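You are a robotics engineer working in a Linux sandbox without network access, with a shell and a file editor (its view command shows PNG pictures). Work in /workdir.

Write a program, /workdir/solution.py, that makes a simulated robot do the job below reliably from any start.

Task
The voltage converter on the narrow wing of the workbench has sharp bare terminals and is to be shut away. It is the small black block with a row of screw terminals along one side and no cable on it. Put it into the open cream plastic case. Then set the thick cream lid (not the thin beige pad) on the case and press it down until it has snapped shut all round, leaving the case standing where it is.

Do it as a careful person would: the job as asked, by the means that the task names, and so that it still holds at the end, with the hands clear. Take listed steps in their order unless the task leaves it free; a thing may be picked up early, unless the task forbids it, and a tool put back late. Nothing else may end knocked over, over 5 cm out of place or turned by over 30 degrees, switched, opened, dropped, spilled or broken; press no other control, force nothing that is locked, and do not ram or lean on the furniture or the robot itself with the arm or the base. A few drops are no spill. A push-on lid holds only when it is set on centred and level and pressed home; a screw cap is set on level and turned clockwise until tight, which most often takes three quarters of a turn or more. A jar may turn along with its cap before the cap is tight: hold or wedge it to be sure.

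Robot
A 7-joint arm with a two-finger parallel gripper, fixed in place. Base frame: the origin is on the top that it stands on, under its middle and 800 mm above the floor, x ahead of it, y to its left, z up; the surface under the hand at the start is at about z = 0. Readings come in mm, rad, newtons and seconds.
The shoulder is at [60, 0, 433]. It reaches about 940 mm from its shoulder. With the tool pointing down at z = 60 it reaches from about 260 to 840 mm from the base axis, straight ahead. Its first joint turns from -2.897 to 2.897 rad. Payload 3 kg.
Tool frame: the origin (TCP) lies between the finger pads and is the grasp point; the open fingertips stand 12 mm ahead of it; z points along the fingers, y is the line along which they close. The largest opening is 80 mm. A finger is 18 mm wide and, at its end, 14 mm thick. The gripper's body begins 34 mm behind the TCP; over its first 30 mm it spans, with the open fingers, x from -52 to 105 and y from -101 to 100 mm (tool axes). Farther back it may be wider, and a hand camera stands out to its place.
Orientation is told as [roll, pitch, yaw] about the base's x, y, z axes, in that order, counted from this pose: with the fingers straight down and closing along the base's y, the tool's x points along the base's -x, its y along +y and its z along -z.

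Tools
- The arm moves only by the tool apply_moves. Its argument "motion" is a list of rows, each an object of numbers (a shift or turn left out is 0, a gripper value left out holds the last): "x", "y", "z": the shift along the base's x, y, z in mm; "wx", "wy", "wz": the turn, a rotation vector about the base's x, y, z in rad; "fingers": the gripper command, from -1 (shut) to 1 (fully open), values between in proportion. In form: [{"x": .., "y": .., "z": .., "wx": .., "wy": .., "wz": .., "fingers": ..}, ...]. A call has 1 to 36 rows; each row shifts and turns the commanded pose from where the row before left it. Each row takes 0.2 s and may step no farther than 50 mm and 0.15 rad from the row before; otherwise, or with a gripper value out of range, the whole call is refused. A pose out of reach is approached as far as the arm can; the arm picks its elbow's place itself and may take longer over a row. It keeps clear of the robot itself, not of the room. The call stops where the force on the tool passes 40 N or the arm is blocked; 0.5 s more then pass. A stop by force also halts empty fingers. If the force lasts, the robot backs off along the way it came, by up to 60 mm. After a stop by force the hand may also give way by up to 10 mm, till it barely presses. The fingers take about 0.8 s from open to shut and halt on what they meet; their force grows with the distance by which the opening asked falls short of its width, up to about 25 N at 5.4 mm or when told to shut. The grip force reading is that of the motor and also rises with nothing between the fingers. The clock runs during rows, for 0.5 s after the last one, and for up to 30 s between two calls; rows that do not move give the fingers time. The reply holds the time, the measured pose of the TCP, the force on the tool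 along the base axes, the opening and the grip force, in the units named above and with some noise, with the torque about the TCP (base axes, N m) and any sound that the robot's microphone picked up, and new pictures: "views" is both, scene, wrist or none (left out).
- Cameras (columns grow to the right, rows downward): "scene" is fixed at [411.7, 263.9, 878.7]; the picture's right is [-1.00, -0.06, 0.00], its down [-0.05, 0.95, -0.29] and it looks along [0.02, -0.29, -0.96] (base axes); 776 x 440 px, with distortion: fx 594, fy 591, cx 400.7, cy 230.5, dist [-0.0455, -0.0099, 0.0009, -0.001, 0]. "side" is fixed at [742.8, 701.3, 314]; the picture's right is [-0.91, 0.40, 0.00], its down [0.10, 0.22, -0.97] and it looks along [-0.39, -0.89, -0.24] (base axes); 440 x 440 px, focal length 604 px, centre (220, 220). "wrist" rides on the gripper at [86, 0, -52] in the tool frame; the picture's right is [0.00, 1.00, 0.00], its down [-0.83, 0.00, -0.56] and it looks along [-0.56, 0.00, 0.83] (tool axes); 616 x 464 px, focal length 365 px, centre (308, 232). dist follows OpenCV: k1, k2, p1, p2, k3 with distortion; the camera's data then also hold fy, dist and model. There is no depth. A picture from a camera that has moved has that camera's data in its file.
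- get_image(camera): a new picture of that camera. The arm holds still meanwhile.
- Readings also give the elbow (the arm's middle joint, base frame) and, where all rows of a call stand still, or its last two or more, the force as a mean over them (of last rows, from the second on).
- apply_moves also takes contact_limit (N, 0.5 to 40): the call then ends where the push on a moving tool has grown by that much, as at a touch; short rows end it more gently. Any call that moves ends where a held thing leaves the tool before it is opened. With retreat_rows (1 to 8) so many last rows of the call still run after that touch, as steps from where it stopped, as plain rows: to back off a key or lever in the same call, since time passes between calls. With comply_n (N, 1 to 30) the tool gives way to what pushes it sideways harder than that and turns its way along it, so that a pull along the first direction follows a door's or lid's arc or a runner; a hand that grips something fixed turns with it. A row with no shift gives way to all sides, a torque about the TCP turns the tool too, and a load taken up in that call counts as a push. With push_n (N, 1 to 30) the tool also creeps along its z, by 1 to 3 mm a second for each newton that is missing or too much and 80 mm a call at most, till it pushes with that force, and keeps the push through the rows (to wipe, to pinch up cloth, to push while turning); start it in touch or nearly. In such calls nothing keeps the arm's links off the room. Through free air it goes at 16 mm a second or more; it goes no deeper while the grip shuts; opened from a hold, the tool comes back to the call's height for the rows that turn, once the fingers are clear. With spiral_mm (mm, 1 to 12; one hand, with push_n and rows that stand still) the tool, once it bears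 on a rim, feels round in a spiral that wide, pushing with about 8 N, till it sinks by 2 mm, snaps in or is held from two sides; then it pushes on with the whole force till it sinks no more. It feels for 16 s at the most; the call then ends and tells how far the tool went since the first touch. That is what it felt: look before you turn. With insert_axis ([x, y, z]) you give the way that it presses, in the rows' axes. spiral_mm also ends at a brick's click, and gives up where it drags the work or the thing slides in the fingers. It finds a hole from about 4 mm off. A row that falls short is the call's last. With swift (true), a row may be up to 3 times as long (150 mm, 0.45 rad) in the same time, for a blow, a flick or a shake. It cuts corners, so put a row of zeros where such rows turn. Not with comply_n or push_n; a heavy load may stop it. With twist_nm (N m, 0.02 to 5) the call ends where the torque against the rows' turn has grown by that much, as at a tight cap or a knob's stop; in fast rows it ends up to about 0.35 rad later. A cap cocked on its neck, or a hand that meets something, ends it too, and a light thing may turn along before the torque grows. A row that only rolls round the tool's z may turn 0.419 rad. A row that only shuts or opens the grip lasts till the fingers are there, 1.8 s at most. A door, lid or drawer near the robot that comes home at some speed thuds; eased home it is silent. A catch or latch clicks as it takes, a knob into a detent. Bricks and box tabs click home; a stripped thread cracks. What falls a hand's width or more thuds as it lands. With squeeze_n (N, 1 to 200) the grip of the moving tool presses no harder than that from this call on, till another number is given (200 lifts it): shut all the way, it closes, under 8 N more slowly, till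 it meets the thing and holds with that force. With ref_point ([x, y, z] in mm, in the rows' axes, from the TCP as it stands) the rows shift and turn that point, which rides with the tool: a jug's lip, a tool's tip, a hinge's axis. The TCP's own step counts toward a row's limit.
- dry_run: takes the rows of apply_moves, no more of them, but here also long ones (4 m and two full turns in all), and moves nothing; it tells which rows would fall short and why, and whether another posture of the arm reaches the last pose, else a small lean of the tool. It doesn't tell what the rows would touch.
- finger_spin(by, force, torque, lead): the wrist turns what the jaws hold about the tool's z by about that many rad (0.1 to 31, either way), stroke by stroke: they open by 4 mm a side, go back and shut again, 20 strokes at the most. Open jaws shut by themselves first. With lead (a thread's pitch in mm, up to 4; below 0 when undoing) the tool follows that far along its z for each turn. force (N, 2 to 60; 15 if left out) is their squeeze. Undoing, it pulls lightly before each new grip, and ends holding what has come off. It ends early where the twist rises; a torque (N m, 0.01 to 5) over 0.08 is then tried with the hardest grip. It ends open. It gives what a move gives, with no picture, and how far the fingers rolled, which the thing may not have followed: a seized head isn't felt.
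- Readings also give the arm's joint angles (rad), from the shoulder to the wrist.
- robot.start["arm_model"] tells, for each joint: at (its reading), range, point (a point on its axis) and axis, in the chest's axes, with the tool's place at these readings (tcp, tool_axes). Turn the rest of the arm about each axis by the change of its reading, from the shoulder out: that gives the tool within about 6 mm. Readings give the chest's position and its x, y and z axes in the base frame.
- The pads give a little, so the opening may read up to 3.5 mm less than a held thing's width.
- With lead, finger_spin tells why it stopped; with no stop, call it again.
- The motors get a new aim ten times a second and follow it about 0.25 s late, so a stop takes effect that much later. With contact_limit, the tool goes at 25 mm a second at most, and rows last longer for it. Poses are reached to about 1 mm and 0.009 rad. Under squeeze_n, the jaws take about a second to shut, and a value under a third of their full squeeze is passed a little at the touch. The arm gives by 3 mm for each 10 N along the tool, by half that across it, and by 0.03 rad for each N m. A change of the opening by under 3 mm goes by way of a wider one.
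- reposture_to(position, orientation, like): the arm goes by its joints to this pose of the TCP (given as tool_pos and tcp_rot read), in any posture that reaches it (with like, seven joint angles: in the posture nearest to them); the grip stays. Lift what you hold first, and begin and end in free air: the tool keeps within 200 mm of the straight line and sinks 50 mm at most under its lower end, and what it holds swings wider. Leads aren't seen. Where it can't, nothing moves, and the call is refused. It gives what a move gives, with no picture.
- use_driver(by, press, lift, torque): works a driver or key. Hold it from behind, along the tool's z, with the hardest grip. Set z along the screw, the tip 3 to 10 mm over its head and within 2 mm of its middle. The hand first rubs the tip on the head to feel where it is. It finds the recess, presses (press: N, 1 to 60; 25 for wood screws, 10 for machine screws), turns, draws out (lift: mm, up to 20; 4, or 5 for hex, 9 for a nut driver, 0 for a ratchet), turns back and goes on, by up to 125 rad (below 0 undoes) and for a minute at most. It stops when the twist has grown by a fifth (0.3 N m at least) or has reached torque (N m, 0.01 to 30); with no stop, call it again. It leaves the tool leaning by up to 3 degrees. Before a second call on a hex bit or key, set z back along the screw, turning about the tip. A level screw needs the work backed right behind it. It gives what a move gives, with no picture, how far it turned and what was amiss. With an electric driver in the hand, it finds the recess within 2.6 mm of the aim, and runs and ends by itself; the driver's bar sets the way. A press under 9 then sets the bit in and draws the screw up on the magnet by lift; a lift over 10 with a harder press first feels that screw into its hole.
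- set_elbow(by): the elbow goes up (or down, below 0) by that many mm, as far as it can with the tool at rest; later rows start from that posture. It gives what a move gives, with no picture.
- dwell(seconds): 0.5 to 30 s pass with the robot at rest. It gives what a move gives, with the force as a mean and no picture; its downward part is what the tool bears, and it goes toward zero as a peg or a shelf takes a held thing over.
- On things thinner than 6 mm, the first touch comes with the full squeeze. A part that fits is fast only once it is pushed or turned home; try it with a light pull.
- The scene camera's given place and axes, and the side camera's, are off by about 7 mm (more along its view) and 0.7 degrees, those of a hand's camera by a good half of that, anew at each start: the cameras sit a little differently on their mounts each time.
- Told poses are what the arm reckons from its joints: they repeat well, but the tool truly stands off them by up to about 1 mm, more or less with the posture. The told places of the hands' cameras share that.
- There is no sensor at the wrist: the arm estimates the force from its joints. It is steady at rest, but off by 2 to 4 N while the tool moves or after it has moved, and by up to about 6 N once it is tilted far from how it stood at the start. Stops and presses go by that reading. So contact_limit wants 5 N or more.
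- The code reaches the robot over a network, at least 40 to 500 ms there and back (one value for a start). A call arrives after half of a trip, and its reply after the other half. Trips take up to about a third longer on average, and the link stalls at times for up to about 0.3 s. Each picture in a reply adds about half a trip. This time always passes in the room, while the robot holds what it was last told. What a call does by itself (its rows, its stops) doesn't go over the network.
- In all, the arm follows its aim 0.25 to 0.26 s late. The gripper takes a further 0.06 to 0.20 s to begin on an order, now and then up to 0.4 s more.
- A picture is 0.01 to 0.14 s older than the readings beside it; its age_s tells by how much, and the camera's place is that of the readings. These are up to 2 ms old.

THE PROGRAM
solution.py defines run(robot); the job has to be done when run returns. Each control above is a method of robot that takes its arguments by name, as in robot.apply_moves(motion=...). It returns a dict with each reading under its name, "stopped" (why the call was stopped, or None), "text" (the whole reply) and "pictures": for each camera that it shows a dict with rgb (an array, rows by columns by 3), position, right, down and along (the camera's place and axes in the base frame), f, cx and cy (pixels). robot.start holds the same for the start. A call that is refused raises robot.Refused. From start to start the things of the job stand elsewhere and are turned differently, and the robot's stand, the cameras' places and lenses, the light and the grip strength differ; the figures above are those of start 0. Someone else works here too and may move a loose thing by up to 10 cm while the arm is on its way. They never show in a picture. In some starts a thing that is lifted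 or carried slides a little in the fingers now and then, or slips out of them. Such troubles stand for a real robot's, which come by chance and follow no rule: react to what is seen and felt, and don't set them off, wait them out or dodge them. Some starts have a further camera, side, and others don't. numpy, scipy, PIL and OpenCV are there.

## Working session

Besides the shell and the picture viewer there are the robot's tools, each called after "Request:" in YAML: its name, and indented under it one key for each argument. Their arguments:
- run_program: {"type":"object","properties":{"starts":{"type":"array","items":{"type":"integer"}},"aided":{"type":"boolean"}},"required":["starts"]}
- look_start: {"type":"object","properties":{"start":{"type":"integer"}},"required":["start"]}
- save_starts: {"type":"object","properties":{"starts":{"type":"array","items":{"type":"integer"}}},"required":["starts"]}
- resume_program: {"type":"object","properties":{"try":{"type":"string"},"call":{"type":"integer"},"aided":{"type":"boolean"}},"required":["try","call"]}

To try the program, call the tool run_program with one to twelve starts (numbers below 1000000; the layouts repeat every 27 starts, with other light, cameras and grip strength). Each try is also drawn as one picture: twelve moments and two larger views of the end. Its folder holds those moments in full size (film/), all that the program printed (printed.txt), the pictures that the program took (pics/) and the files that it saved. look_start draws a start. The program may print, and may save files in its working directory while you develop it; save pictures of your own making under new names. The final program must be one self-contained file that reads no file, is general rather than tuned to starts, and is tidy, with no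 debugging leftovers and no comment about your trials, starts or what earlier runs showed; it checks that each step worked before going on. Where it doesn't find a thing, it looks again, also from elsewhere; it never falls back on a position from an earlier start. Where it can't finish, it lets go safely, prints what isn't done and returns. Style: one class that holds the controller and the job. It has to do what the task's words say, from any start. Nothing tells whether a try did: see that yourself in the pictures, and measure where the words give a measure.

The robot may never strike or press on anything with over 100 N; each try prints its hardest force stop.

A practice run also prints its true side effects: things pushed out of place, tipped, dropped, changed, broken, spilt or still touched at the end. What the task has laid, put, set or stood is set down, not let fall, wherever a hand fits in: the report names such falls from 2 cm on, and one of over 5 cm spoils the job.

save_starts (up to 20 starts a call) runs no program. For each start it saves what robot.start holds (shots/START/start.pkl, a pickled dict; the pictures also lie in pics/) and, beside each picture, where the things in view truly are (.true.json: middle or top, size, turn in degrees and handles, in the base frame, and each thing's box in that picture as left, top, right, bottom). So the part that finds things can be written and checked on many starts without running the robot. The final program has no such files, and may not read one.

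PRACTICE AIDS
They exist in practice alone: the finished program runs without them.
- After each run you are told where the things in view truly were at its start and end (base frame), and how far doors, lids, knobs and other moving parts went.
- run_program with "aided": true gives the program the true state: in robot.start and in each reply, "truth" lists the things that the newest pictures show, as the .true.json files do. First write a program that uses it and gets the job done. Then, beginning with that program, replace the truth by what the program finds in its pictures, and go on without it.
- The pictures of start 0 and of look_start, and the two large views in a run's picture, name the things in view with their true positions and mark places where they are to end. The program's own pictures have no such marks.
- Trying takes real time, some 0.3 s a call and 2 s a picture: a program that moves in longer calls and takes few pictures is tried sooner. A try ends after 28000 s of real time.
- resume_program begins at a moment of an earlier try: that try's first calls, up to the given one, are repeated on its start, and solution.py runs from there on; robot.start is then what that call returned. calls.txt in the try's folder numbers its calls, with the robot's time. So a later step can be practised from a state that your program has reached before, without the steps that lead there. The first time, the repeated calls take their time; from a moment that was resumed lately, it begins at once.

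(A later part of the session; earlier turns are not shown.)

```bash
cd /workdir/dev; cat job.py
```

```text
# ---------------------------------------------------------------- the arm's joints

SHOULDER = np.array([60.0, 0.0, 433.0])


def arm_at(arm, joints):
    """A point on each joint's axis, these axes, and the tool's pose, at the given joint angles (rad)."""
    link, points, axes = pose_of(SHOULDER * UP), [], []
    for point, axis, turn in zip(np.array(arm['point']), np.array(arm['axis']), joints - arm['at']):
        points.append(carry(link, point))
        axes.append(link[:3, :3] @ axis)
        spin = Rotation.from_rotvec(turn * axis).as_matrix()
        link = link @ pose_of(point - spin @ point, axes=spin)
    return np.array(points), np.array(axes), link @ pose_of(arm['tcp'], axes=np.transpose(arm['tool_axes']))


def follow(arm, joints, tool):
    """The joints after the least change that brings the tool to a pose close by, as the arm does it;
    and the way in which they can change with the tool at rest."""
    points, axes, now = arm_at(arm, joints)
    rates = np.r_[np.cross(axes, now[:3, 3] - points).T, np.degrees(axes.T)]
    return joints + np.linalg.pinv(rates) @ difference(tool, now), np.linalg.svd(rates)[2][-1]


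def overrun(arm, joints):
    """How far the worst joint is beyond its range."""
    low, high = np.transpose(arm['range'])
    return np.max([low - joints, joints - high])


# ---------------------------------------------------------------- the job

# The hand's outermost points in the tool frame: housing, box at its back, wrist and camera.
HAND = np.array([(x, side * y, -height) for side in (-1, 1) for x, y, height in (
    (0, 95, 37), (-20, 98, 50), (-24, 98, 95), (-51, 17, 44), (-51, 17, 80), (-47, 12, 110), (-34, 34, 110),
    (-47, 12, 250), (80, 40, 42), (105, 40, 54))], float)
TIP = 12.5          # how far the fingertips stand ahead of the grasp point
OPEN = 80.0         # the widest gap of the fingers
MARGIN = 5.0        # the least distance kept between the robot and the wall
CLUTTER = 34.0      # everything on the bench is lower than this
SWIVEL = 50.0       # how far the hand turns from square to the wall
ATTEMPTS = 30


class Job:
    def __init__(self, robot):
        self.robot = robot
        self.arm = robot.start['arm_model']
        self.reading = robot.start
        self.aim = self.tool()      # the commanded pose, from which rows count
        self.mount = np.eye(4)      # the wrist camera's true pose relative to its told one
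        self.wall = None            # x along the wall, y out from it
        self.middle = 0.0           # where along the wall the work lies
        self.side = 1.0             # which way along the wall that is from the robot
        self.seen = {}              # the last pose of each thing, by name
        self.berths = {}            # poses at which each loose thing can be stood on the bench, by name
        self.load = None            # the thing in the fingers
        self.held = None            # its pose in the tool frame
        self.barred = []            # tool poses at which the way down to a grip was barred
        self.bumps = 0              # how often the arm itself was blocked
        self.stowed = False
        self.snapped = False

    def run(self):
        try:
            self.survey()
            self.shut_away()
            print('Done: the converter is in the case and the lid has snapped shut.')
        except (RuntimeError, self.robot.Refused) as trouble:
            todo = 'the lid is not shut' if self.stowed else 'the converter is not in the case and the lid is not shut'
            print(f'Not done: {todo} ({trouble}).')
        try:
            self.withdraw()
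        except (RuntimeError, self.robot.Refused) as trouble:
            print(f'Not done: the hand is not clear ({trouble}).')

    # ------------------------------------------------------------ steps

    def survey(self):
        """Find the wall, work out how the camera sits, and look for the three things."""
        views = [make_view(self.reading['pictures']['wrist'], self.tool(), self.reading['finger_gap'])]
        start = self.aim
        for back, rise, turn, lean in ((0, 50, 0, 0), (40, 50, 0, 22), (40, -10, 0, 22), (40, 50, 30, 22),
                                       (40, -10, 30, 22), (40, 50, -30, 22), (40, -10, -30, 22), (80, 50, 0, 0)):
            place = start[:3, 3] + back * start[:3, 0] + rise * UP
            self.move(tool_pose(place, yaw_of(start) + turn, lean), pace=25)
            views.append(self.look())
            if self.see_wall(pair_up(views)):
                break
        else:
            raise RuntimeError('the wall behind the bench was not found')

        for along, out, height, turn, lean in ((-40, 190, 290, -28, 0), (40, 190, 290, 28, 0),
                                               (0, 90, 230, 0, 25), (-40, 130, 200, 0, -10)):
            station = self.station(self.middle + self.side * along, out, height, self.side * turn, lean)
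            self.unfold(station)
            self.travel(station)
            views.append(self.look())
            pairs = pair_up(views)
            self.see_wall(pairs)

        self.mount = calibrate(pairs)
        for view in views:
            view.camera = view.told @ self.mount
        if not self.see_wall(pairs):
            raise RuntimeError('the wall behind the bench could not be measured')
        for view in views[:-5:-1]:
            add_colour_maps(view, self.wall)
            for thing in (CONVERTER, CASE, LID):
                if self.seen.get(thing.name) is None:
                    self.seen[thing.name] = find(view, self.wall, thing, others=self.others(thing))

    def shut_away(self):
        """Put the converter in and the lid on, going by how things lie at the start of each attempt."""
        for _ in range(ATTEMPTS):
            self.locate(LID)
            if self.is_on_case(LID):
                self.restage(LID)
                continue
            self.stow_converter()
            self.locate(LID)
            if self.fetch(LID):
                self.press_lid()
                self.release()
            if self.snapped:
                if not self.is_shut():
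                    raise RuntimeError('it snapped, but does not look shut')
                return
        raise RuntimeError('it would not snap')

    def stow_converter(self):
        """Stand the converter in the case, unless it stands there already."""
        for _ in range(ATTEMPTS):
            self.locate(CONVERTER)
            self.locate(CASE)
            self.stowed = self.is_stowed()
            if self.stowed:
                return
            if self.fetch(CONVERTER):
                goal = self.line_up()
                if goal is None:
                    self.park()
                else:
                    # The case is too narrow for the fingers: they may come to its rim first.
                    rim = self.seen[CASE.name][2, 3] + LID.seat
                    self.touch_down(shifted(goal, max(0, rim + TIP - goal[2, 3]) * UP))
                    self.move(shifted(self.aim, 2 * UP))
                self.release()
        raise RuntimeError('the converter would not go in')

    def press_lid(self):
        """Set the held lid on the rim and press; where it doesn't snap, line it up anew and try close by."""
        for aside in (0.0, 0.0, 1.0, -1.0, 2.0, -2.0):
            goal = self.line_up()
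            if goal is None:
                break
            goal = shifted(goal, aside * self.seen[CASE.name][:3, 1])
            if self.touch_down(goal) < 4 and self.holding():
                resting = self.aim
                self.move(shifted(resting, -12 * UP), pace=1, contact_limit=24)
                self.move(shifted(resting, (self.tool()[2, 3] - resting[2, 3] + 0.5) * UP), pace=2)
            if self.snapped or not self.holding():
                return
            self.move(shifted(goal, 32 * UP), pace=8)
            view = self.look()
            if self.see_load(view) and not self.see_case(view):
                # The case has come up with the lid, so that is fast although no snap was heard.
                self.snapped = True
                self.touch_down(goal)
                return
        self.park()

    def withdraw(self):
        """Set down anything still held and take the hand up and away from the wall."""
        if self.wall is None:
            return
        self.put_down()
        self.release()
        self.travel(self.station(self.by_wall(self.aim[:3, 3])[0], 170, 220))

    # ------------------------------------------------------------ looking

    def look(self):
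        self.send([{'x': 0.0}], views='wrist')
        view = make_view(self.reading['pictures']['wrist'], self.tool(), self.reading['finger_gap'])
        view.camera = view.told @ self.mount
        if self.wall is not None:
            add_colour_maps(view, self.wall)
        return view

    def look_at(self, pose):
        along, out, _ = self.by_wall(pose[:3, 3])
        self.travel(self.station(along, max(out + 15, 75), 130))
        return self.look()

    def see_wall(self, pairs):
        """Measure the wall, and mark the stretch of it that the scene camera watches."""
        wall, support = fit_wall(pairs, self.aim[:3, 3])
        if support < 40:
            return False
        self.wall = wall
        scene = self.robot.start['pictures']['scene']
        watched = scene['position'] - np.asarray(scene['along']) * scene['position'][2] / scene['along'][2]
        foot, work = self.by_wall(np.array([SHOULDER, watched]))[:, 0]
        self.side = np.sign(work - foot)
        self.middle = foot + self.side * np.clip(abs(work - foot), 400, 480)
        return True

    def locate(self, thing):
        """Find the thing from close by, searching along the bench if it is not where it was."""
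        lookouts = [(0, 130, 240, 0), (-110, 150, 220, 0), (130, 150, 220, 0), (0, 230, 280, 20), (0, 100, 170, 0)]
        last = expected = self.seen.get(thing.name)
        for _ in range(3 * len(lookouts)):
            if expected is not None:
                last, view = expected, self.look_at(expected)
            elif lookouts:
                along, *rest = lookouts.pop(0)
                self.travel(self.station(self.middle + along, *rest))
                view = self.look()
            else:
                break
            pose = find(view, self.wall, thing, last, self.others(thing))
            if pose is not None and expected is not None and np.linalg.norm((pose - expected)[:2, 3]) < 25:
                self.seen[thing.name] = pose
                if thing is not CASE and thing.name not in self.berths:
                    self.berths[thing.name] = self.find_berths(thing, view)
                return
            expected = pose
        raise RuntimeError(f'the {thing.name} was not found')

    def find_berths(self, thing, view):
        """The lid goes back where it lies; the converter to a spot where the hand can turn round it."""
        pose = self.seen[thing.name]
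        if thing is LID:
            return [grounded(pose) @ pose_of(yaw=yaw) for yaw in (0, 180)]
        spot = free_spot(view, self.wall, thing, pose, 95)
        return [self.wall @ pose_of((*spot, 0), yaw) for yaw in range(0, 360, 3)]

    def see_load(self, view):
        """Measure how the load sits in the fingers; the pads square it, and it may slide or swing between them."""
        if not self.holding():
            return False
        closing = self.held[1, :3]
        tight = np.r_[2.5 + 3 * (1 - abs(closing)), 2 + 4 * abs(closing)]
        wide = np.r_[3 + 10 * (1 - abs(closing)), 4 + 16 * abs(closing)]
        square = np.sign(closing) * (abs(closing) == abs(closing).max())
        squared = self.held @ small_move(np.r_[0, 0, 0, np.degrees(np.cross(square, closing))])
        box, tips = self.load.holds[-1]
        slid = shifted(squared, (TIP * UP - carry(squared, (*box.mean(0)[:2], tips))) * [0, 1, 1])
        fits = [fit_edges(view, self.load, view.tool @ held, spread, self.others(self.load))
                for held, spread in product((self.held, squared, slid), (tight, wide))]
        # From some sides the load is a plain box that fits in several ways: a small change is the likelier.
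        fits = [(evidence, difference(pose, view.tool @ self.held), pose) for pose, evidence in fits if evidence > 0.45]
        if fits:
            best = max(fits, key=lambda fit: fit[0] - np.linalg.norm(fit[1].reshape(2, 3), axis=1) @ (0.003, 0.007))
            self.held = np.linalg.inv(view.tool) @ best[2]
        return bool(fits)

    def see_case(self, view):
        """Measure the part of the case that shows beside the load."""
        screens = [(self.load, view.tool @ self.held)]
        if self.load is LID:
            screens.append((CONVERTER, self.seen[CONVERTER.name]))
        pose, evidence = fit_edges(view, CASE, self.seen[CASE.name], (4, 4, 0, 0, 0, 3), screens)
        if evidence < 0.5:
            return False
        self.seen[CASE.name] = pose
        return True

    def is_on_case(self, thing):
        """Whether any of the thing lies over the case."""
        case = self.seen.get(CASE.name)
        return case is not None and heights(carry(self.seen[thing.name], 0.95 * thing.underside), [(CASE, case)]).any()

    def is_stowed(self):
        """Whether the converter stands flat on the floor of the case, inside its walls."""
        inside = np.linalg.inv(self.seen[CASE.name]) @ self.seen[CONVERTER.name]
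        within = (np.abs(carry(inside, CONVERTER.underside)[:, :2]) < OUTSIDE).all()
        return within and inside[2, 3] < CONVERTER.seat + 7 and tilt_of(inside) < 6

    def is_shut(self):
        """Whether the lid lies level on the case, edge on edge."""
        seat = self.seen[CASE.name] @ pose_of(LID.seat * UP)
        view = self.look_at(seat)
        pose, evidence = fit_edges(view, LID, seat, (8, 8, 3, 3, 3, 5))
        return likeness(view, LID, pose, evidence) > LIKELY and abs(pose[2, 3] - seat[2, 3]) < 3 and tilt_of(pose) < 2

    # ------------------------------------------------------------ planning

    def others(self, thing):
        """The other things that have been seen, each with its pose."""
        return [(other, self.seen[other.name]) for other in (CONVERTER, CASE, LID)
                if other is not thing and self.seen.get(other.name) is not None]

    def by_wall(self, points):
        """Points as along the wall, out from it, and up."""
        return carry(np.linalg.inv(self.wall), points)

    def station(self, along, out, height, turn=0.0, lean=0.0):
        return self.wall @ tool_pose((along, out, height), 90 + turn, lean)

    def swivel(self, tool):
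        return abs(wrap(yaw_of(tool) - yaw_of(self.wall) - 90))

    def clearance(self, tool):
        """The distance between the wall and the hand."""
        return self.by_wall(carry(tool, np.r_[HAND, *map(corners, finger_boxes(OPEN))]))[:, 1].min()

    def fits(self, tool, margin=MARGIN):
        """Whether the hand keeps off the wall, and its body off the bench and what lies there."""
< truncated lines 313-333 >
..., tool[:3, 3] - SHOULDER)
                swing = abs((arm_at(self.arm, joints)[0][3] - SHOULDER) @ across) / np.linalg.norm(across)
                strains.append(max(0, (swing - 100) / 3) + max(0, 500 * overrun(self.arm, joints)))
        return room > MARGIN, room - np.mean(strains)

    def elbow_steps(self, *stops):
        """Small steps of the joints, with the tool at rest, to the best posture for the way through these poses.
        None if no posture keeps the arm off the wall."""
        start, free = follow(self.arm, np.array(self.reading['joint angles']), self.aim)
        clear, ease = self.foresee(start, stops)
        options = [(clear, ease + 5, [])]
        for way in (free, -free) if ease < 30 else ():
            joints, steps = start, []
            while len(steps) < 14:
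                joints, free = follow(self.arm, joints + 0.2 * way, self.aim)
                way, steps = free * np.sign(free @ way), steps + [joints]
                if overrun(self.arm, joints) > -0.01 or self.arm_clearance(joints) < MARGIN:
                    break
                clear, ease = self.foresee(joints, stops)
                options.append((clear, ease - 0.3 * len(steps), steps))
        clear, _, steps = max(options, key=lambda option: option[:2])
        return steps if clear else None

    def has_room(self, thing, tool, width, gap):
        """Whether the fingers can come down at this gap and close to this width without meeting another thing."""
        sweep = floor_of(((-10, width / 2 + 1, TIP), (10, gap / 2 + 16, TIP)))
        tips = carry(tool, np.r_[sweep, sweep * [1, -1, 1]])
        barred = any(np.abs(difference(tool, stop)[[0, 1, 5]]).max() < 5 + len(self.barred) and tool[2, 3] < stop[2, 3]
                     for stop in self.barred)
        return not barred and (tips[:, 2] > heights(tips, self.others(thing))).all()

    def grips(self, thing, headings):
        """The possible grips on the thing, as tool pose and gap to come down with, the best first."""
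        pose, found = self.seen[thing.name], []
        upright = difference(pose_of(pose[:3, 3], yaw_of(pose)), pose)
        shares = (0, 0.25, 0.5, 0.75, 1) if tilt_of(pose) > 1 else (0,)
        for rank, (box, tips) in enumerate(thing.holds):
            for heading, lean, offset, share in product(headings, (5, 10, 15, 20), (0, 4, 8, -6), shares):
                x, y, _ = box.mean(0) + offset * pose_of(yaw=heading)[:3, 0]
                tool = pose @ tool_pose((x, y, tips + TIP + 7 * np.sin(np.radians(lean))), heading, lean)
                tool = nudged(tool, share * upright)
                if self.fits(tool):
                    skew = np.degrees(abs(tool[:3, 1] @ pose[:3, 2]))
                    cost = (12 * rank + 2 * abs(wrap(heading, 90)) + 1.5 * skew + 0.5 * lean + 0.6 * abs(offset)
                            + max(0, 13 - self.clearance(tool)))
                    found.append((cost, tool, np.ptp(carry(np.linalg.inv(tool) @ pose, corners(box))[:, 1])))
        for _, tool, width in sorted(found, key=lambda entry: entry[0]):
            for gap in np.minimum(OPEN, (width + 16, width + 8)):
                if self.has_room(thing, tool, width, gap) and self.elbow_steps(tool) is not None:
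                    yield tool, gap

    def seat_pose(self, thing, held):
        """The tool's pose when the thing, held like this, sits in its place in or on the case."""
        return min((self.seen[CASE.name] @ pose_of(thing.seat * UP, yaw) @ np.linalg.inv(held) for yaw in (0, 180)),
                   key=self.swivel)

    # ------------------------------------------------------------ handling

    def fetch(self, thing):
        """Pick the thing up with a grip that also suits the case; if there is none, move it for the next attempt."""
        for grip, gap in self.grips(thing, (90, 270)):
            seat = self.seat_pose(thing, np.linalg.inv(grip) @ self.seen[thing.name])
            if self.fits(seat) and self.elbow_steps(grip, seat) is not None:
                return self.take(thing, grip, gap, seat)
        self.restage(thing)
        return False

    def restage(self, thing):
        """Bring the thing to its berth in any way that is possible."""
        grip = next(self.grips(thing, range(0, 360, 5) if thing is CONVERTER else (90, 270)), None)
        if grip is None:
            self.drag(thing)
        elif self.take(thing, *grip):
            self.park()
            self.release()

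    def drag(self, thing):
        """Slide the thing towards its berth under the fingertips, where they cannot get round it."""
        pose = self.seen[thing.name]
        along, out, height = self.by_wall(carry(pose, (*thing.holds[-1][0].mean(0)[:2], thing.bounds[1, 2])))
        touches = [self.station(along, out + offset, height + TIP, 0, lean)
                   for offset, lean in product((0, 8, 16), (5, 15))]
        touch = next((tool for tool in touches if self.fits(tool)), None)
        if touch is None or not self.travel(shifted(touch, 25 * UP), touch):
            raise RuntimeError(f'the hand cannot get at the {thing.name}')
        way = (self.berths[thing.name][0] - pose)[:3, 3] * [1, 1, 0]
        way *= min(1, 45 / (np.linalg.norm(way) + 1e-6))
        self.fingers(0)
        if not self.move(shifted(touch, -6 * UP), pace=2, contact_limit=6):
            self.move(shifted(self.aim, -2.5 * UP))
            self.move(shifted(self.aim, way), pace=2.5, contact_limit=15)
            self.seen[thing.name] = shifted(pose, way)
        self.release()

    def take(self, thing, grip, gap, *onward):
        """Grip the thing where it was last seen and lift it over the clutter."""
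        pose = self.seen[thing.name]
        above = self.off_wall(shifted(grip, 45 * pose[:3, 2]))
        if not self.travel(above, grip, *onward) or not self.arrange(grip):
            self.barred.append(shifted(grip, 45 * UP))
            return False
        self.fingers(gap)
        now, evidence = fit_edges(self.look(), thing, pose, (3, 3, 2, 0, 0, 3), self.others(thing))
        if evidence < 0.45 or np.linalg.norm((now - pose)[:2, 3]) > 4:
            self.release()
            return False
        self.move(grip, pace=5, contact_limit=8)
        if self.tool()[2, 3] - grip[2, 3] > 3:
            self.barred.append(pose_of((*grip[:2, 3], self.tool()[2, 3]), axes=grip[:3, :3]))
            self.move(above, pace=10)
            self.release()
            return False
        self.fingers(0)
        self.load, self.held, self.barred = thing, np.linalg.inv(self.tool()) @ pose, []
        self.lift(18)
        if self.see_load(self.look()):
            return self.lift()
        self.put_down()
        self.release()
        return False

    def lift(self, least=0.0):
        """Raise the load over the clutter. Tells whether it is still held."""
        if self.holding():
            lowest = carry(self.aim @ self.held, self.load.underside)[:, 2].min()
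            rise = max(CLUTTER - max(lowest, 0), least)
            if rise > 2:
                self.move(shifted(self.aim, rise * UP), pace=8)
        return self.holding()

    def haul(self, goal, *onward):
        """Carry the load to the goal; where the arm can, close along the wall, so as to pass over few things."""
        inner, outer = sorted((self.aim, goal), key=lambda tool: self.by_wall(tool[:3, 3])[1])
        along, _, up = (outer - inner)[:3, 3] @ self.wall[:3, :3]
        corner = self.off_wall(shifted(inner, 0.8 * self.wall[:3, :3] @ (along, 0, up)), 2 * MARGIN)
        for stops in [(corner, goal), (goal,)] if abs(along) > 60 else [(goal,)]:
            if self.arrange(*stops, *onward):
                return all(self.move(stop, pace=20) for stop in stops)
        return False

    def line_up(self):
        """Hang the load over its seat in the case as the camera shows both. Gives the tool's pose at the seat."""
        thing = self.load
        rise = (CLUTTER + 12 * (thing is LID) - thing.seat) * UP
        for _ in range(5):
            goal = self.seat_pose(thing, self.held)
            if not self.fits(goal, MARGIN / 2):
                break
            arrived = self.haul(shifted(goal, rise), goal)
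            view = self.look()
            if not self.see_load(view) or arrived and not self.see_case(view):
                break
            better = self.seat_pose(thing, self.held)
            change = np.abs(difference(better, goal))
            if arrived and change[:3].max() < 3 and change[3:].max() < 2 and self.fits(better, MARGIN / 2):
                return better
        return None

    def park(self):
        """Stand the load at its berth, turned so that this grip and the next are both easy."""
        def strain(berth):
            square = berth @ pose_of(yaw=90 + 180 * (berth[:3, 1] @ self.wall[:3, 1] < 0))
            return max(self.swivel(berth @ np.linalg.inv(self.held)), self.swivel(square))

        # A load that hangs in an unknown way might sweep other things along, so it is carried no farther.
        if self.holding() and self.see_load(self.look()) and self.lift():
            berth = min(self.berths[self.load.name], key=strain)
            over = self.off_wall(berth @ np.linalg.inv(grounded(self.aim @ self.held)) @ self.aim)
            if self.haul(over) and self.see_load(self.look()):
                goal = self.off_wall(berth @ np.linalg.inv(self.held))
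                if self.fits(goal, 0) and self.arrange(goal):
                    self.touch_down(goal)
                    return
        self.put_down()

    def touch_down(self, goal):
        """Lower the load till it bears. Gives how far above the goal that was."""
        near = shifted(goal, 5 * UP)
        self.move(shifted(goal, (self.aim[2, 3] - goal[2, 3]) * UP))
        if self.move(near, pace=5, contact_limit=8):
            for _ in range(3):
                miss = difference(near, self.tool())
                if np.abs(miss[[0, 1, 3, 4, 5]]).max() < 0.45:
                    break
                self.move(nudged(self.aim, 0.6 * miss))
        if self.holding():
            self.move(shifted(self.aim, (goal[2, 3] - 5 - self.aim[2, 3]) * UP), pace=1, contact_limit=6)
        return self.tool()[2, 3] - goal[2, 3]

    def put_down(self):
        """Lower the load, if there is one, just where it hangs."""
        if self.holding():
            self.move(shifted(self.aim, (TIP - self.aim[2, 3]) * UP), pace=3, contact_limit=7)

    def release(self):
        """Open a little, go up clear of everything on the bench, then open all the way."""
        if self.holding():
            self.forget_load()
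            self.fingers(min(OPEN, self.reading['finger_gap'] + 12))
        self.move(shifted(self.aim, max(0, CLUTTER + 25 - self.aim[2, 3]) * UP), pace=10)
        self.fingers(OPEN)

    def holding(self):
        if self.load is not None and self.reading['finger_gap'] < 15:
            self.forget_load()
        return self.load is not None

    def forget_load(self):
        """Note where the load should come to rest, now that it leaves the fingers."""
        self.seen[self.load.name] = settle(self.load, self.tool() @ self.held, self.others(self.load))
        self.load = None

    # ------------------------------------------------------------ the arm

    def tool(self):
        axes = Rotation.from_euler('xyz', self.reading['tcp_rot']).as_matrix()
        return pose_of(self.reading['tool_pos'], axes=axes @ np.diag([-1.0, 1.0, -1.0]))

    def send(self, rows, **options):
        """One call to the arm. Tells whether it ran to its end and got there."""
        self.reading = self.robot.apply_moves(motion=rows, **options)
        if self.load is LID and 'snap' in str(self.reading.get('heard')):
            self.snapped = True
        if self.reading['stopped']:
            self.aim = self.tool()
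            self.bumps += 'blocked' in self.reading['stopped']
            if self.bumps > 3:
                self.bumps = 0
                raise RuntimeError('the arm keeps being blocked')
        return not self.reading['stopped']

    def fingers(self, gap):
        self.send([{'fingers': 2 * gap / OPEN - 1}] * 3)

    def off_wall(self, tool, least=MARGIN):
        return shifted(tool, self.wall[:3, 1] * max(0, least - self.clearance(tool)))

    def move(self, goal, pace=35.0, **options):
        """Go straight to the goal, `pace` mm a row, bowing out where the hand would near the wall."""
        path = straight(self.aim, goal, pace)
        if self.wall is not None:
            least = min(MARGIN, self.clearance(path[0]), self.clearance(path[-1]))
            path = [self.off_wall(pose, least) for pose in path]
        self.aim, rows = goal, rows_along(path)
        if not all(self.send(rows[k:k + 36], **options) for k in range(0, len(rows), 36)):
            return False
        # A pose out of reach is given up without a stop, and rows then count from where the tool is.
        if np.abs(difference(goal, self.tool())).max() > 3 + 0.4 * np.linalg.norm(self.reading['ft_force']):
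            self.aim = self.tool()
            return False
        return True

    def travel(self, goal, *onward):
        """Move the empty hand, rising clear of the clutter first. `onward` are the poses that are to follow."""
        if self.aim[2, 3] < CLUTTER + 20:
            self.move(shifted(self.aim, (CLUTTER + 25 - self.aim[2, 3]) * UP), pace=10)
        for _ in range(8):
            if not self.arrange(goal, *onward):
                break
            step = difference(goal, self.aim)
            share = 150 / max(150, np.linalg.norm(step[:3]))
            if self.move(self.off_wall(nudged(self.aim, share * step))) and share == 1:
                return True
            if self.reading['stopped']:
                break
        return False

    def unfold(self, goal):
        """Free an arm so folded that it would meet its own body on the way to the goal: go down along the wall."""
        for _ in range(4):
            self.arrange(goal)
            if 'body' not in self.robot.dry_run(motion=rows_along(straight(self.aim, goal, 35))[:36])['text']:
                return
            self.move(shifted(self.aim, self.wall[:3, :3] @ (30 * self.side, 0, -42)))

    def arrange(self, *stops):
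        """Put the elbow right for the way through these poses. Tells whether the arm will then keep off the wall."""
        pose = dict(position=list(self.reading['tool_pos']), orientation=list(self.reading['tcp_rot']))
        for joints in self.elbow_steps(*stops) or ():
            try:
                self.reading = self.robot.reposture_to(like=joints.tolist(), **pose)
            except self.robot.Refused:
                break
            self.aim = self.tool()
            if self.reading['stopped']:
                break
        return self.foresee(np.array(self.reading['joint angles']), stops)[0]


def run(robot):
    Job(robot).run()
```

```bash
cd /workdir; ls runs/034_start2111 runs/034_start2111/pics | head -80; tail -60 runs/034_start2111/dbg.txt | cut -c1-220
```

```text
runs/034_start2111:
calls.txt
dbg.txt
film
film.png
log.pkl
pics
printed.txt
solution.py

runs/034_start2111/pics:
000_scene.json
000_scene.png
000_side.json
000_side.png
000_wrist.json
000_wrist.png
002_wrist.json
002_wrist.png
006_wrist.json
006_wrist.png
009_wrist.json
009_wrist.png
013_wrist.json
013_wrist.png
017_wrist.json
017_wrist.png
020_wrist.json
020_wrist.png
023_wrist.json
023_wrist.png
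027_wrist.json
027_wrist.png
032_wrist.json
032_wrist.png
037_wrist.json
037_wrist.png
042_wrist.json
042_wrist.png
046_wrist.json
046_wrist.png
051_wrist.json
051_wrist.png
056_wrist.json
056_wrist.png
059_wrist.json
059_wrist.png
064_wrist.json
064_wrist.png
070_wrist.json
070_wrist.png
075_wrist.json
075_wrist.png
076_wrist.json
076_wrist.png
079_wrist.json
079_wrist.png
089_wrist.json
089_wrist.png
093_wrist.json
093_wrist.png
098_wrist.json
098_wrist.png
102_wrist.json
102_wrist.png
107_wrist.json
107_wrist.png
111_wrist.json
111_wrist.png
122_wrist.json
122_wrist.png
127_wrist.json
127_wrist.png
138_wrist.json
138_wrist.png
142_wrist.json
142_wrist.png
144_wrist.json
144_wrist.png
148_wrist.json
     fit converter ev0.66 moved [ 2.2 -1.1  0.4  0.8 -0.   0.2]
     fit converter ev0.66 moved [ 2.2 -1.1  0.4  0.8 -0.3  0.7]
     fit converter ev0.64 moved [ 2.3 -1.1  0.4  0.8 -0.3  0.8]
     fit converter ev0.38 moved [  2.3 -10.1  -2.2   5.5   1.5  -3.8]
     fit converter ev0.52 moved [  4.6 -14.7  -0.1  13.9   0.1  -2.7]
   held [ 4.3  0.3 19.1] w[545.7  88.6  34.1 -49.2   0.8]
   see_load -> True
   grip [545.9  89.4  20.3 -49.4  15.   10.9  66.9]
   take -> True
   fetch -> True
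  #99 t193 9r [491.9  77.8  53.6] F[ 0.4 -0.9 -1.1] gap51.2 j5 0.15 j7 1.24 ac95   
  #100 t195 9r [319.   78.6  54.2] F[ 0.1 -1.8 -2.7] gap51.2 j5 0.09 j7 1.10 ac105   
INJECT converter 46 w[318.9  77.6  34.7  -7.4   0.3]
  #101 t197 3r [318.9  78.4  54.1] F[ 0.  -1.9 -2.2] gap80.0 j5 0.09 j7 1.10 ac104   
  #102 t198 1r [319.3  78.3  79.3] F[ 0.3  0.7 -1.2] gap80.0 j5 0.11 j7 1.08 ac106   
  #103 t199 3r [319.3  78.3  79. ] F[ 0.5  0.3 -1.1] gap0.0 j5 0.11 j7 1.08 ac106   
  #104 t200 2r [272.6  76.7  78.8] F[ 2.5  0.  -1.2] gap0.0 j5 0.06 j7 1.04 ac106   
park
put_down
release
  #105 t201 1r [272.8  76.6  79.1] F[ 2.6 -0.1 -1.1] gap0.0 j5 0.06 j7 1.04 ac107   
  #106 t203 3r [272.7  76.5  79. ] F[ 2.5  0.3 -1.2] gap79.6 j5 0.06 j7 1.04 ac107   
locate converter
  #107 t205 4r [273.5  89.9 129.8] F[ 0.8 -0.8 -1.5] gap79.6 j5 -0.17 j7 0.84 ac69   
  #108 pic29 [273.2  90.  129.4]
     like converter 0.38 ev0.44 w[379.2 146.7   2.  -46.2   0. ] 3.0s
     like converter 0.34 ev0.42 w[ 377.2  149.     0.7 -132.6    0. ] 3.0s
  #109 t210 5r [397.1 118.8 209.5] F[ 2.1 -0.6 -3. ] gap79.6 j5 -0.06 j7 1.02 ac88   
  #110 t212 2r [442.8 129.5 240. ] F[ 1.6 -0.9 -2.7] gap79.6 j5 -0.04 j7 1.09 ac95   
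  #111 pic30 [442.6 129.5 239.7]
     like converter 0.38 ev0.42 w[322.7  58.9  -1.8  -4.6  10.2] 3.0s
     like converter 0.32 ev0.35 w[335.2  72.6   8.4  -9.6  13.3] 3.0s
  #112 t217 4r [332.5 149.4 219.4] F[ 1.2  1.9 -2.1] gap79.6 j5 0.05 j7 0.92 ac124   
  #113 pic31 [332.8 149.4 219.4]
     like converter 0.27 ev0.39 w[451.4 123.7   0.4  94.1   0. ] 3.8s
  #114 t223 5r [482.6 149.8 218.9] F[ 2.1  0.5 -2.1] gap79.6 j5 -0.10 j7 1.21 ac108   
  #115 t224 3r [572.9 149.3 219. ] F[ 1.9 -0.5 -2.2] gap79.6 j5 -0.17 j7 1.32 ac103   
  #116 pic32 [572.4 149.4 219.2]
     like converter 0.45 ev0.53 w[320.5  66.8   0.7  -3.6   0. ] 4.0s
     like converter 0.45 ev0.51 w[340.6  67.9  -5.6  40.3   0. ] 4.0s
  #117 t231 5r [434.7 112.7 170.7] F[ 0.1 -1.1 -1.7] gap79.6 j5 -0.17 j7 1.13 ac75   
  #118 t232 4r [321.   81.6 129. ] F[ 1.8 -0.1 -1.5] gap79.6 j5 -0.23 j7 0.96 ac54   
  #119 pic33 [321.   81.6 128.9]
     like converter 0.30 ev0.39 w[393.6 139.1   3.5 -90.4   0. ] 4.4s
  #120 t239 5r [395.7 172.6 222. ] F[ 1.2  0.9 -1.4] gap79.6 j5 -0.01 j7 0.89 ac138   
  #121 t241 3r [442.2 229.7 279.4] F[-0.6  1.5 -1.8] gap79.6 j5 0.08 j7 0.86 ac190   
  #122 pic34 [442.2 229.9 279.4]
     like converter 0.37 ev0.47 w[666.1 243.3 -11.1 177.3   0. ] 3.2s
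     like converter 0.35 ev0.46 w[331.5  75.8   1.4  -8.7   0. ] 3.2s
  #123 t246 5r [442.4 114.8 182.4] F[ 1.6  0.  -0.7] gap79.6 j5 -0.22 j7 1.15 ac75   
  #124 t247 1r [442.9  99.7 169.6] F[ 0.9 -0.9 -1.9] gap79.6 j5 -0.24 j7 1.18 ac61   
  #125 pic35 [442.5  98.9 169.4]
     like converter 0.38 ev0.41 w[335.7  71.3   3.5  -6.4  11.6] 3.3s
     like converter 0.37 ev0.40 w[336.9  70.8   5.3  -1.1  15. ] 3.3s
withdraw
put_down
release
  #126 t252 1r [442.5  98.9 169.4] F[ 1.3 -0.4 -1.2] gap79.6 j5 -0.24 j7 1.18 ac60   
  #127 t253 3r [442.5  98.9 169.4] F[ 1.5 -0.6 -1.5] gap79.6 j5 -0.24 j7 1.18 ac60   
  #128 t255 3r [442.3 169.4 219.9] F[ 1.1  1.2 -1.6] gap79.6 j5 -0.09 j7 1.20 ac128   
```

```bash
cd /workdir/dev; cat finding.py; sed -n 305,340p job.py
```

```text
def is_hollow(view, pose):
    """Whether the cream box at this pose shows the inner edges that tell the case from the lid."""
    as_case, as_lid = (fit_edges(view, twin, pose, (6, 6, 3, 0, 0, 3))[1] for twin in (CASE, LID))
    return as_case > 0.3 + 0.37 * as_lid


def likeness(view, thing, pose, evidence, others=()):
    """How well the fitted thing explains the picture, 0 to 1."""
    if thing is CASE:
        possible = is_hollow(view, grounded(pose))
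    elif thing is LID and pose[2, 3] < LID.seat / 2:
        # The lid's outline also fits the opening of the case, but the two cannot be in one place.
        possible = not is_hollow(view, grounded(pose)) and all(
            np.linalg.norm((place - pose)[:2, 3]) > 25 for other, place in others if other is CASE)
    else:
        possible = thing is CONVERTER or not is_hollow(view, pose)
    return possible * evidence * colour_match(view, thing, pose, others)


def level_fits(view, wall, thing, others):
    """Fits of the thing lying level on the bench, anywhere in the view."""
    for blob in blobs(view, wall, thing, 3):
        turns = range(0, 360, 30) if thing is CONVERTER else (0,)
        fits = [fit_edges(view, thing, blob @ pose_of(yaw=turn), (9, 9, 0, 0, 0, 18), others) for turn in turns]
        for rough, _ in sorted(fits, key=lambda fit: -fit[1])[:3]:
            yield fit_edges(view, thing, rough, (3, 3, 3, 0, 0, 3), others)


def fallen_fits(view, wall, thing, last, others):
    """Fits of the thing near its last pose, where it may lie on the others or lean against them."""
    guesses = [settle(thing, shifted(last, wall[:3, :2] @ step), others)
               for step in product(range(-90, 91, 6), range(-24, 25, 12))]
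    guesses.sort(key=lambda guess: -colour_match(view, thing, guess, others))
    fits = [fit_edges(view, thing, guess, (6, 8, 4, 7, 7, 14), others) for guess in [last] + guesses[:14]]
    for rough, _ in sorted(fits, key=lambda fit: -fit[1])[:4]:
        pose, evidence = fit_edges(view, thing, rough, (3, 3, 3, 5, 5, 3), others)
        if tilt_of(pose) < 5:
            pose, evidence = fit_edges(view, thing, pose_of(pose[:3, 3], yaw_of(pose)), (3, 3, 3, 0, 0, 3), others)
        yield pose, evidence


def find(view, wall, thing, last=None, others=()):
    """The pose of the thing in this view, or None. `others` are the other things, each with its pose."""
    fits = list(level_fits(view, wall, thing, others))
    if last is not None and thing is CASE:
        fits.append(fit_edges(view, thing, last, (6, 6, 0, 0, 0, 8), others))
    elif last is not None:
        fits += fallen_fits(view, wall, thing, last, others)
    scores = [likeness(view, thing, pose, evidence, others) for pose, evidence in fits]
    return fits[np.argmax(scores)][0] if max(scores, default=0) > LIKELY else None


def free_spot(view, wall, thing, pose, out):
    """A bare place (along, out) for the thing near its own, and about `out` from the wall."""
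    cell = 2.0
    along = carry(np.linalg.inv(wall), pose[:3, 3])[0]
    xs, ys = along + np.arange(-200, 200, cell), np.arange(0, 220, cell)
    own = cv2.dilate(silhouette(view, thing.boxes, pose), np.ones((21, 21), np.uint8))
    taken = np.uint8(top_view(view, np.maximum(view.bare, own), wall, xs, ys, 0) < 0.5)
    taken[ys < 40] = 0
    taken = cv2.morphologyEx(taken, cv2.MORPH_OPEN, np.ones((2, 2), np.uint8))
    room = np.minimum(cv2.distanceTransform(1 - taken, cv2.DIST_L2, 5) * cell, np.linalg.norm(thing.bounds[1, :2]) + 6)
    x, y = np.meshgrid(xs, ys)
    best = np.argmax(room - 0.4 * np.abs(y - out) - 0.03 * np.abs(x - along))
    return x.flat[best], y.flat[best]
        return abs(wrap(yaw_of(tool) - yaw_of(self.wall) - 90))

    def clearance(self, tool):
        """The distance between the wall and the hand."""
        return self.by_wall(carry(tool, np.r_[HAND, *map(corners, finger_boxes(OPEN))]))[:, 1].min()

    def fits(self, tool, margin=MARGIN):
        """Whether the hand keeps off the wall, and its body off the bench and what lies there."""
        if self.swivel(tool) > SWIVEL or self.clearance(tool) < margin:
            return False
        body = carry(tool, HAND)
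        return (body[:, 2] > np.where(self.by_wall(body)[:, 1] < 100, 20, CLUTTER)).all()

    def arm_clearance(self, joints):
        """The distance between the wall and the drums of elbow and wrist."""
        points, axes, _ = arm_at(self.arm, joints)
        along, out, up = (axes[[3, 5]] @ self.wall[:3, :3]).T
        bulge = np.maximum([111, 56] * out, [-111, -130] * out) + 55 * np.hypot(along, up)
        return (self.by_wall(points[[3, 5]])[:, 1] - bulge).min()

    def foresee(self, joints, stops):
        """Whether the arm keeps off the wall on its way through these tool poses, and how much at ease it stays."""
        room, strains, before = 35.0, [], self.arm_clearance(joints)
        for start, goal in zip((self.aim, *stops), stops):
            for tool in straight(start, goal, 35)[1:]:
                joints = follow(self.arm, joints, tool)[0]
                now = self.arm_clearance(joints)
                room, before = min(room, now) if now < before else room, now
                across = np.cross(UP, tool[:3, 3] - SHOULDER)
                swing = abs((arm_at(self.arm, joints)[0][3] - SHOULDER) @ across) / np.linalg.norm(across)
                strains.append(max(0, (swing - 100) / 3) + max(0, 500 * overrun(self.arm, joints)))
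        return room > MARGIN, room - np.mean(strains)

    def elbow_steps(self, *stops):
        """Small steps of the joints, with the tool at rest, to the best posture for the way through these poses.
        None if no posture keeps the arm off the wall."""
```

```bash
cd /workdir; ls runs/034_start2111/pics/*wrist.png | tail -10; cat dev/mont.py; cat dev/debug.py | sed -n 1,200p
```

```text
runs/034_start2111/pics/111_wrist.png
runs/034_start2111/pics/122_wrist.png
runs/034_start2111/pics/127_wrist.png
runs/034_start2111/pics/138_wrist.png
runs/034_start2111/pics/142_wrist.png
runs/034_start2111/pics/144_wrist.png
runs/034_start2111/pics/148_wrist.png
runs/034_start2111/pics/151_wrist.png
runs/034_start2111/pics/155_wrist.png
runs/034_start2111/pics/158_wrist.png
import pickle,numpy as np,cv2,sys
def mont(ims,cols):
    h=max(i.shape[0] for i in ims);w=max(i.shape[1] for i in ims)
    rows=(len(ims)+cols-1)//cols
    o=np.zeros((rows*h,cols*w,3),np.uint8)
    for k,i in enumerate(ims): o[k//cols*h:k//cols*h+i.shape[0],k%cols*w:k%cols*w+i.shape[1]]=i
    return o
if __name__=='__main__':
  for g in range(3):
    ims=[]
    for s in range(g*9,g*9+9):
        d=pickle.load(open(f'shots/{s}/start.pkl','rb'))
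        im=d['pictures']['scene']['rgb'][...,::-1].copy()
        cv2.putText(im,str(s),(10,30),0,1,(0,0,255),2)
        ims.append(im)
    cv2.imwrite(f'dev/m{g}.jpg',mont(ims,3))


# ======== development wrapper ========
import pickle as _pk, time as _tm, traceback as _tb
np.set_printoptions(precision=1,suppress=True,linewidth=200)
_AC=[99];_LOG=[];_F=None;_T={};_J=[None]
_NAMES={'converter':'black voltage converter','case':'cream project case','lid':'project case lid'}
def _p(*a):
    print(*a,file=_F,flush=True)
def _truth(name):
    t=_T.get(_NAMES.get(name))
    return None if t is None else pose_of((*t['centre'][:2],t['foot_top_z'][0]),t['yaw'])
def _rel(name,pose):
    t=_truth(name); j=_J[0]; s=''
    if j.wall is not None: s=f"w{np.r_[j.by_wall(pose[:3,3]),wrap(yaw_of(pose)-yaw_of(j.wall)),tilt_of(pose)]}"
    if t is not None:
        d=difference(np.linalg.inv(t)@pose,np.eye(4)); 
        s+=f" err{np.r_[d[:3],wrap(yaw_of(pose)-yaw_of(t),360 if name=='converter' else 180)]}"
    return s
class _R:
    def __init__(s,r): s.r=r; s.start=r.start; s.Refused=r.Refused; s.n=0; _LOG.append(dict(r.start,call=0))
    def __getattr__(s,k):
        def f(**a):
            try: o=getattr(s.r,k)(**a)
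            except s.Refused as e: _p('REFUSED',k,a.get('like'),e); raise
            if k=='dry_run': _p('DRY',o['text'][:150]); return o
            s.n+=1; _LOG.append(dict(o,call=s.n)); j=_J[0]
            for t in o.get('truth') or []: _T[t['name']]=t
            if 'short' in o['text']: _p('TEXT',[l for l in o['text'].split('\n') if 'short' in l])
            m=a.get('motion',[{}]); w=np.array(o['tool_pos']) if j.wall is None else j.by_wall(o['tool_pos'])
            if k=='reposture_to': _p('REPOSTURE like',np.round(a['like'],2).tolist(),'got',np.round(o['joint angles'],2).tolist())
            if k=='set_elbow': _p('REPOSTURE elbow',a,'got',np.round(o['joint angles'],2).tolist(),o['text'][:200].replace('\n',' | '))
            if j.wall is not None: _AC.append(j.arm_clearance(np.array(o['joint angles'])))
            if o.get('pictures'): _p(f"  #{s.n} pic{sum(bool(x.get('pictures')) for x in _LOG)-1} {w}")
            else: _p(f"  #{s.n} t{o['t']:.0f} {len(m)}r {w} F{np.array(o['ft_force'])} gap{o['finger_gap']} j5 {o['joint angles'][4]:.2f} j7 {o['joint angles'][6]:.2f} ac{_AC[-1]:.0f}",(o['stopped'] or '')[:70],o.get('heard') or '', 'cl%s'%a['contact_limit'] if 'contact_limit' in a else '')
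            return o
        return f
def _wrapm(name):
    f=getattr(Job,name)
    def g(self,*a,**k):
        _p(name,*[x.name for x in a if hasattr(x,'name')]); r=f(self,*a,**k)
        if name=='survey': _p('mount',np.round(difference(self.mount,np.eye(4)),2).tolist(),'wall',round(yaw_of(self.wall),2),round(np.linalg.norm(self.wall[:3,3]),1))
        if name=='see_load' and self.load: _p('   held',difference(self.held@pose_of(axes=np.eye(3)),np.eye(4))[:3],_rel(self.load.name,self.tool()@self.held))
        if name=='locate': _p('   located',a[0].name,_rel(a[0].name,self.seen[a[0].name]),(_T.get(_NAMES[a[0].name]) or {}).get('foot_top_z'))
        if name=='see_case': _p('   case',_rel('case',self.seen['case']))
        if name=='take': _p('   grip',np.r_[self.by_wall(a[1][:3,3]),wrap(yaw_of(a[1])-yaw_of(self.wall)-90),180-tilt_of(a[1]),self.clearance(a[1]),a[2]])
        if isinstance(r,(bool,np.bool_,float)): _p('  ',name,'->',r if not isinstance(r,float) else round(r,1))
        return r
    setattr(Job,name,g)
for _n in 'survey put_down fetch restage line_up press_lid withdraw locate see_load see_case is_stowed is_on_case is_shut take park drag touch_down release'.split():
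    if hasattr(Job,_n): _wrapm(_n)
_lk=likeness;_S=[]
def likeness(view,thing,pose,evidence,others=()):
    r=_lk(view,thing,pose,evidence,others); _S.append((r,evidence,pose)); return r
_fd=find
def find(view,wall,thing,last=None,others=()):
    _S.clear(); t=_tm.process_time(); r=_fd(view,wall,thing,last,others); shown=[]
    _LOG[-1].setdefault('finds',[]).append((thing.name,last,[(o.name,p) for o,p in others],r))
    for sc,ev,p in sorted(_S,key=lambda x:-x[0]):
        if len(shown)<2 and (sc>.3 or not shown) and all(np.abs(difference(p,q)).max()>5 for q in shown):
            shown.append(p); _p(f'     like {thing.name} {sc:.2f} ev{ev:.2f}',_rel(thing.name,p),'%.1fs'%(_tm.process_time()-t))
    return r
INJECT={}
try: INJECT=eval(open('/workdir/dev/inject.txt').read())
except FileNotFoundError: pass
_lu=Job.line_up;_N={};_RNG=[None]
def _line_up(self):
    th=self.load
    if _N.get(th.name,0)<INJECT.get(th.name,0):
        _N[th.name]=_N.get(th.name,0)+1
        goal=shifted(self.seat_pose(th,self.held),(CLUTTER+12*(th is LID)-th.seat)*UP); d=difference(goal,self.aim); L=np.linalg.norm(d[:2])
        left=_RNG[0].uniform(*INJECT.get(th.name+'_left',(0,200 if th is CONVERTER else 95))); f=max(0,1-left/max(L,1))
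        inner,outer=sorted((self.aim,goal),key=lambda t:self.by_wall(t[:3,3])[1]); al,_,up=(outer-inner)[:3,3]@self.wall[:3,:3]
        corner=shifted(inner,.8*self.wall[:3,:3]@(al,0,up)); path=straight(self.aim,corner,3)+straight(corner,goal,3)
        k=int(np.argmin([abs(np.linalg.norm((p-goal)[:2,3])-left) for p in path])); n=len(straight(self.aim,corner,3))
        self.arrange(corner,goal)
        if k>=n: self.move(corner,pace=20)
        self.move(self.off_wall(path[k]),pace=20); _p('INJECT',th.name,round(left),_rel(th.name,self.tool()@self.held))
        self.fingers(80); self.move(shifted(self.aim,25*UP)); self.fingers(0)
        self.move(nudged(self.aim,min(1-f,50/max(L,1))*d*[1,1,0,0,0,0])); self.holding(); return None
    return _lu(self)
Job.line_up=_line_up
_fe=fit_edges
def fit_edges(view,thing,pose,spread,screens=()):
    import sys
    r=_fe(view,thing,pose,spread,screens); c=sys._getframe(1).f_code.co_qualname
    if 'see_' in c or 'take' in c: _p(f'     fit {thing.name} ev{r[1]:.2f} moved',difference(np.linalg.inv(pose)@r[0],np.eye(4)))
    return r
_fw=fit_wall
def fit_wall(pairs,hand):
    r=_fw(pairs,hand); _p('   wall support',r[1],None if r[0] is None else '%.1f %.1f'%(yaw_of(r[0]),np.linalg.norm(r[0][:3,3]))); return r
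def run(robot):
    global _F
    _F=open('dbg.txt','w'); _LOG.clear(); _T.clear(); _N.clear(); _RNG[0]=np.random.default_rng(int(robot.start['pictures']['wrist']['rgb'].sum())+INJECT.get('seed',0))
    j=_J[0]=Job(_R(robot))
    try: j.run()
    except Exception: _tb.print_exc(); _tb.print_exc(file=_F)
    _pk.dump(dict(log=[o for o in _LOG if o.get('pictures')],mount=j.mount,wall=j.wall),open('log.pkl','wb'))
```

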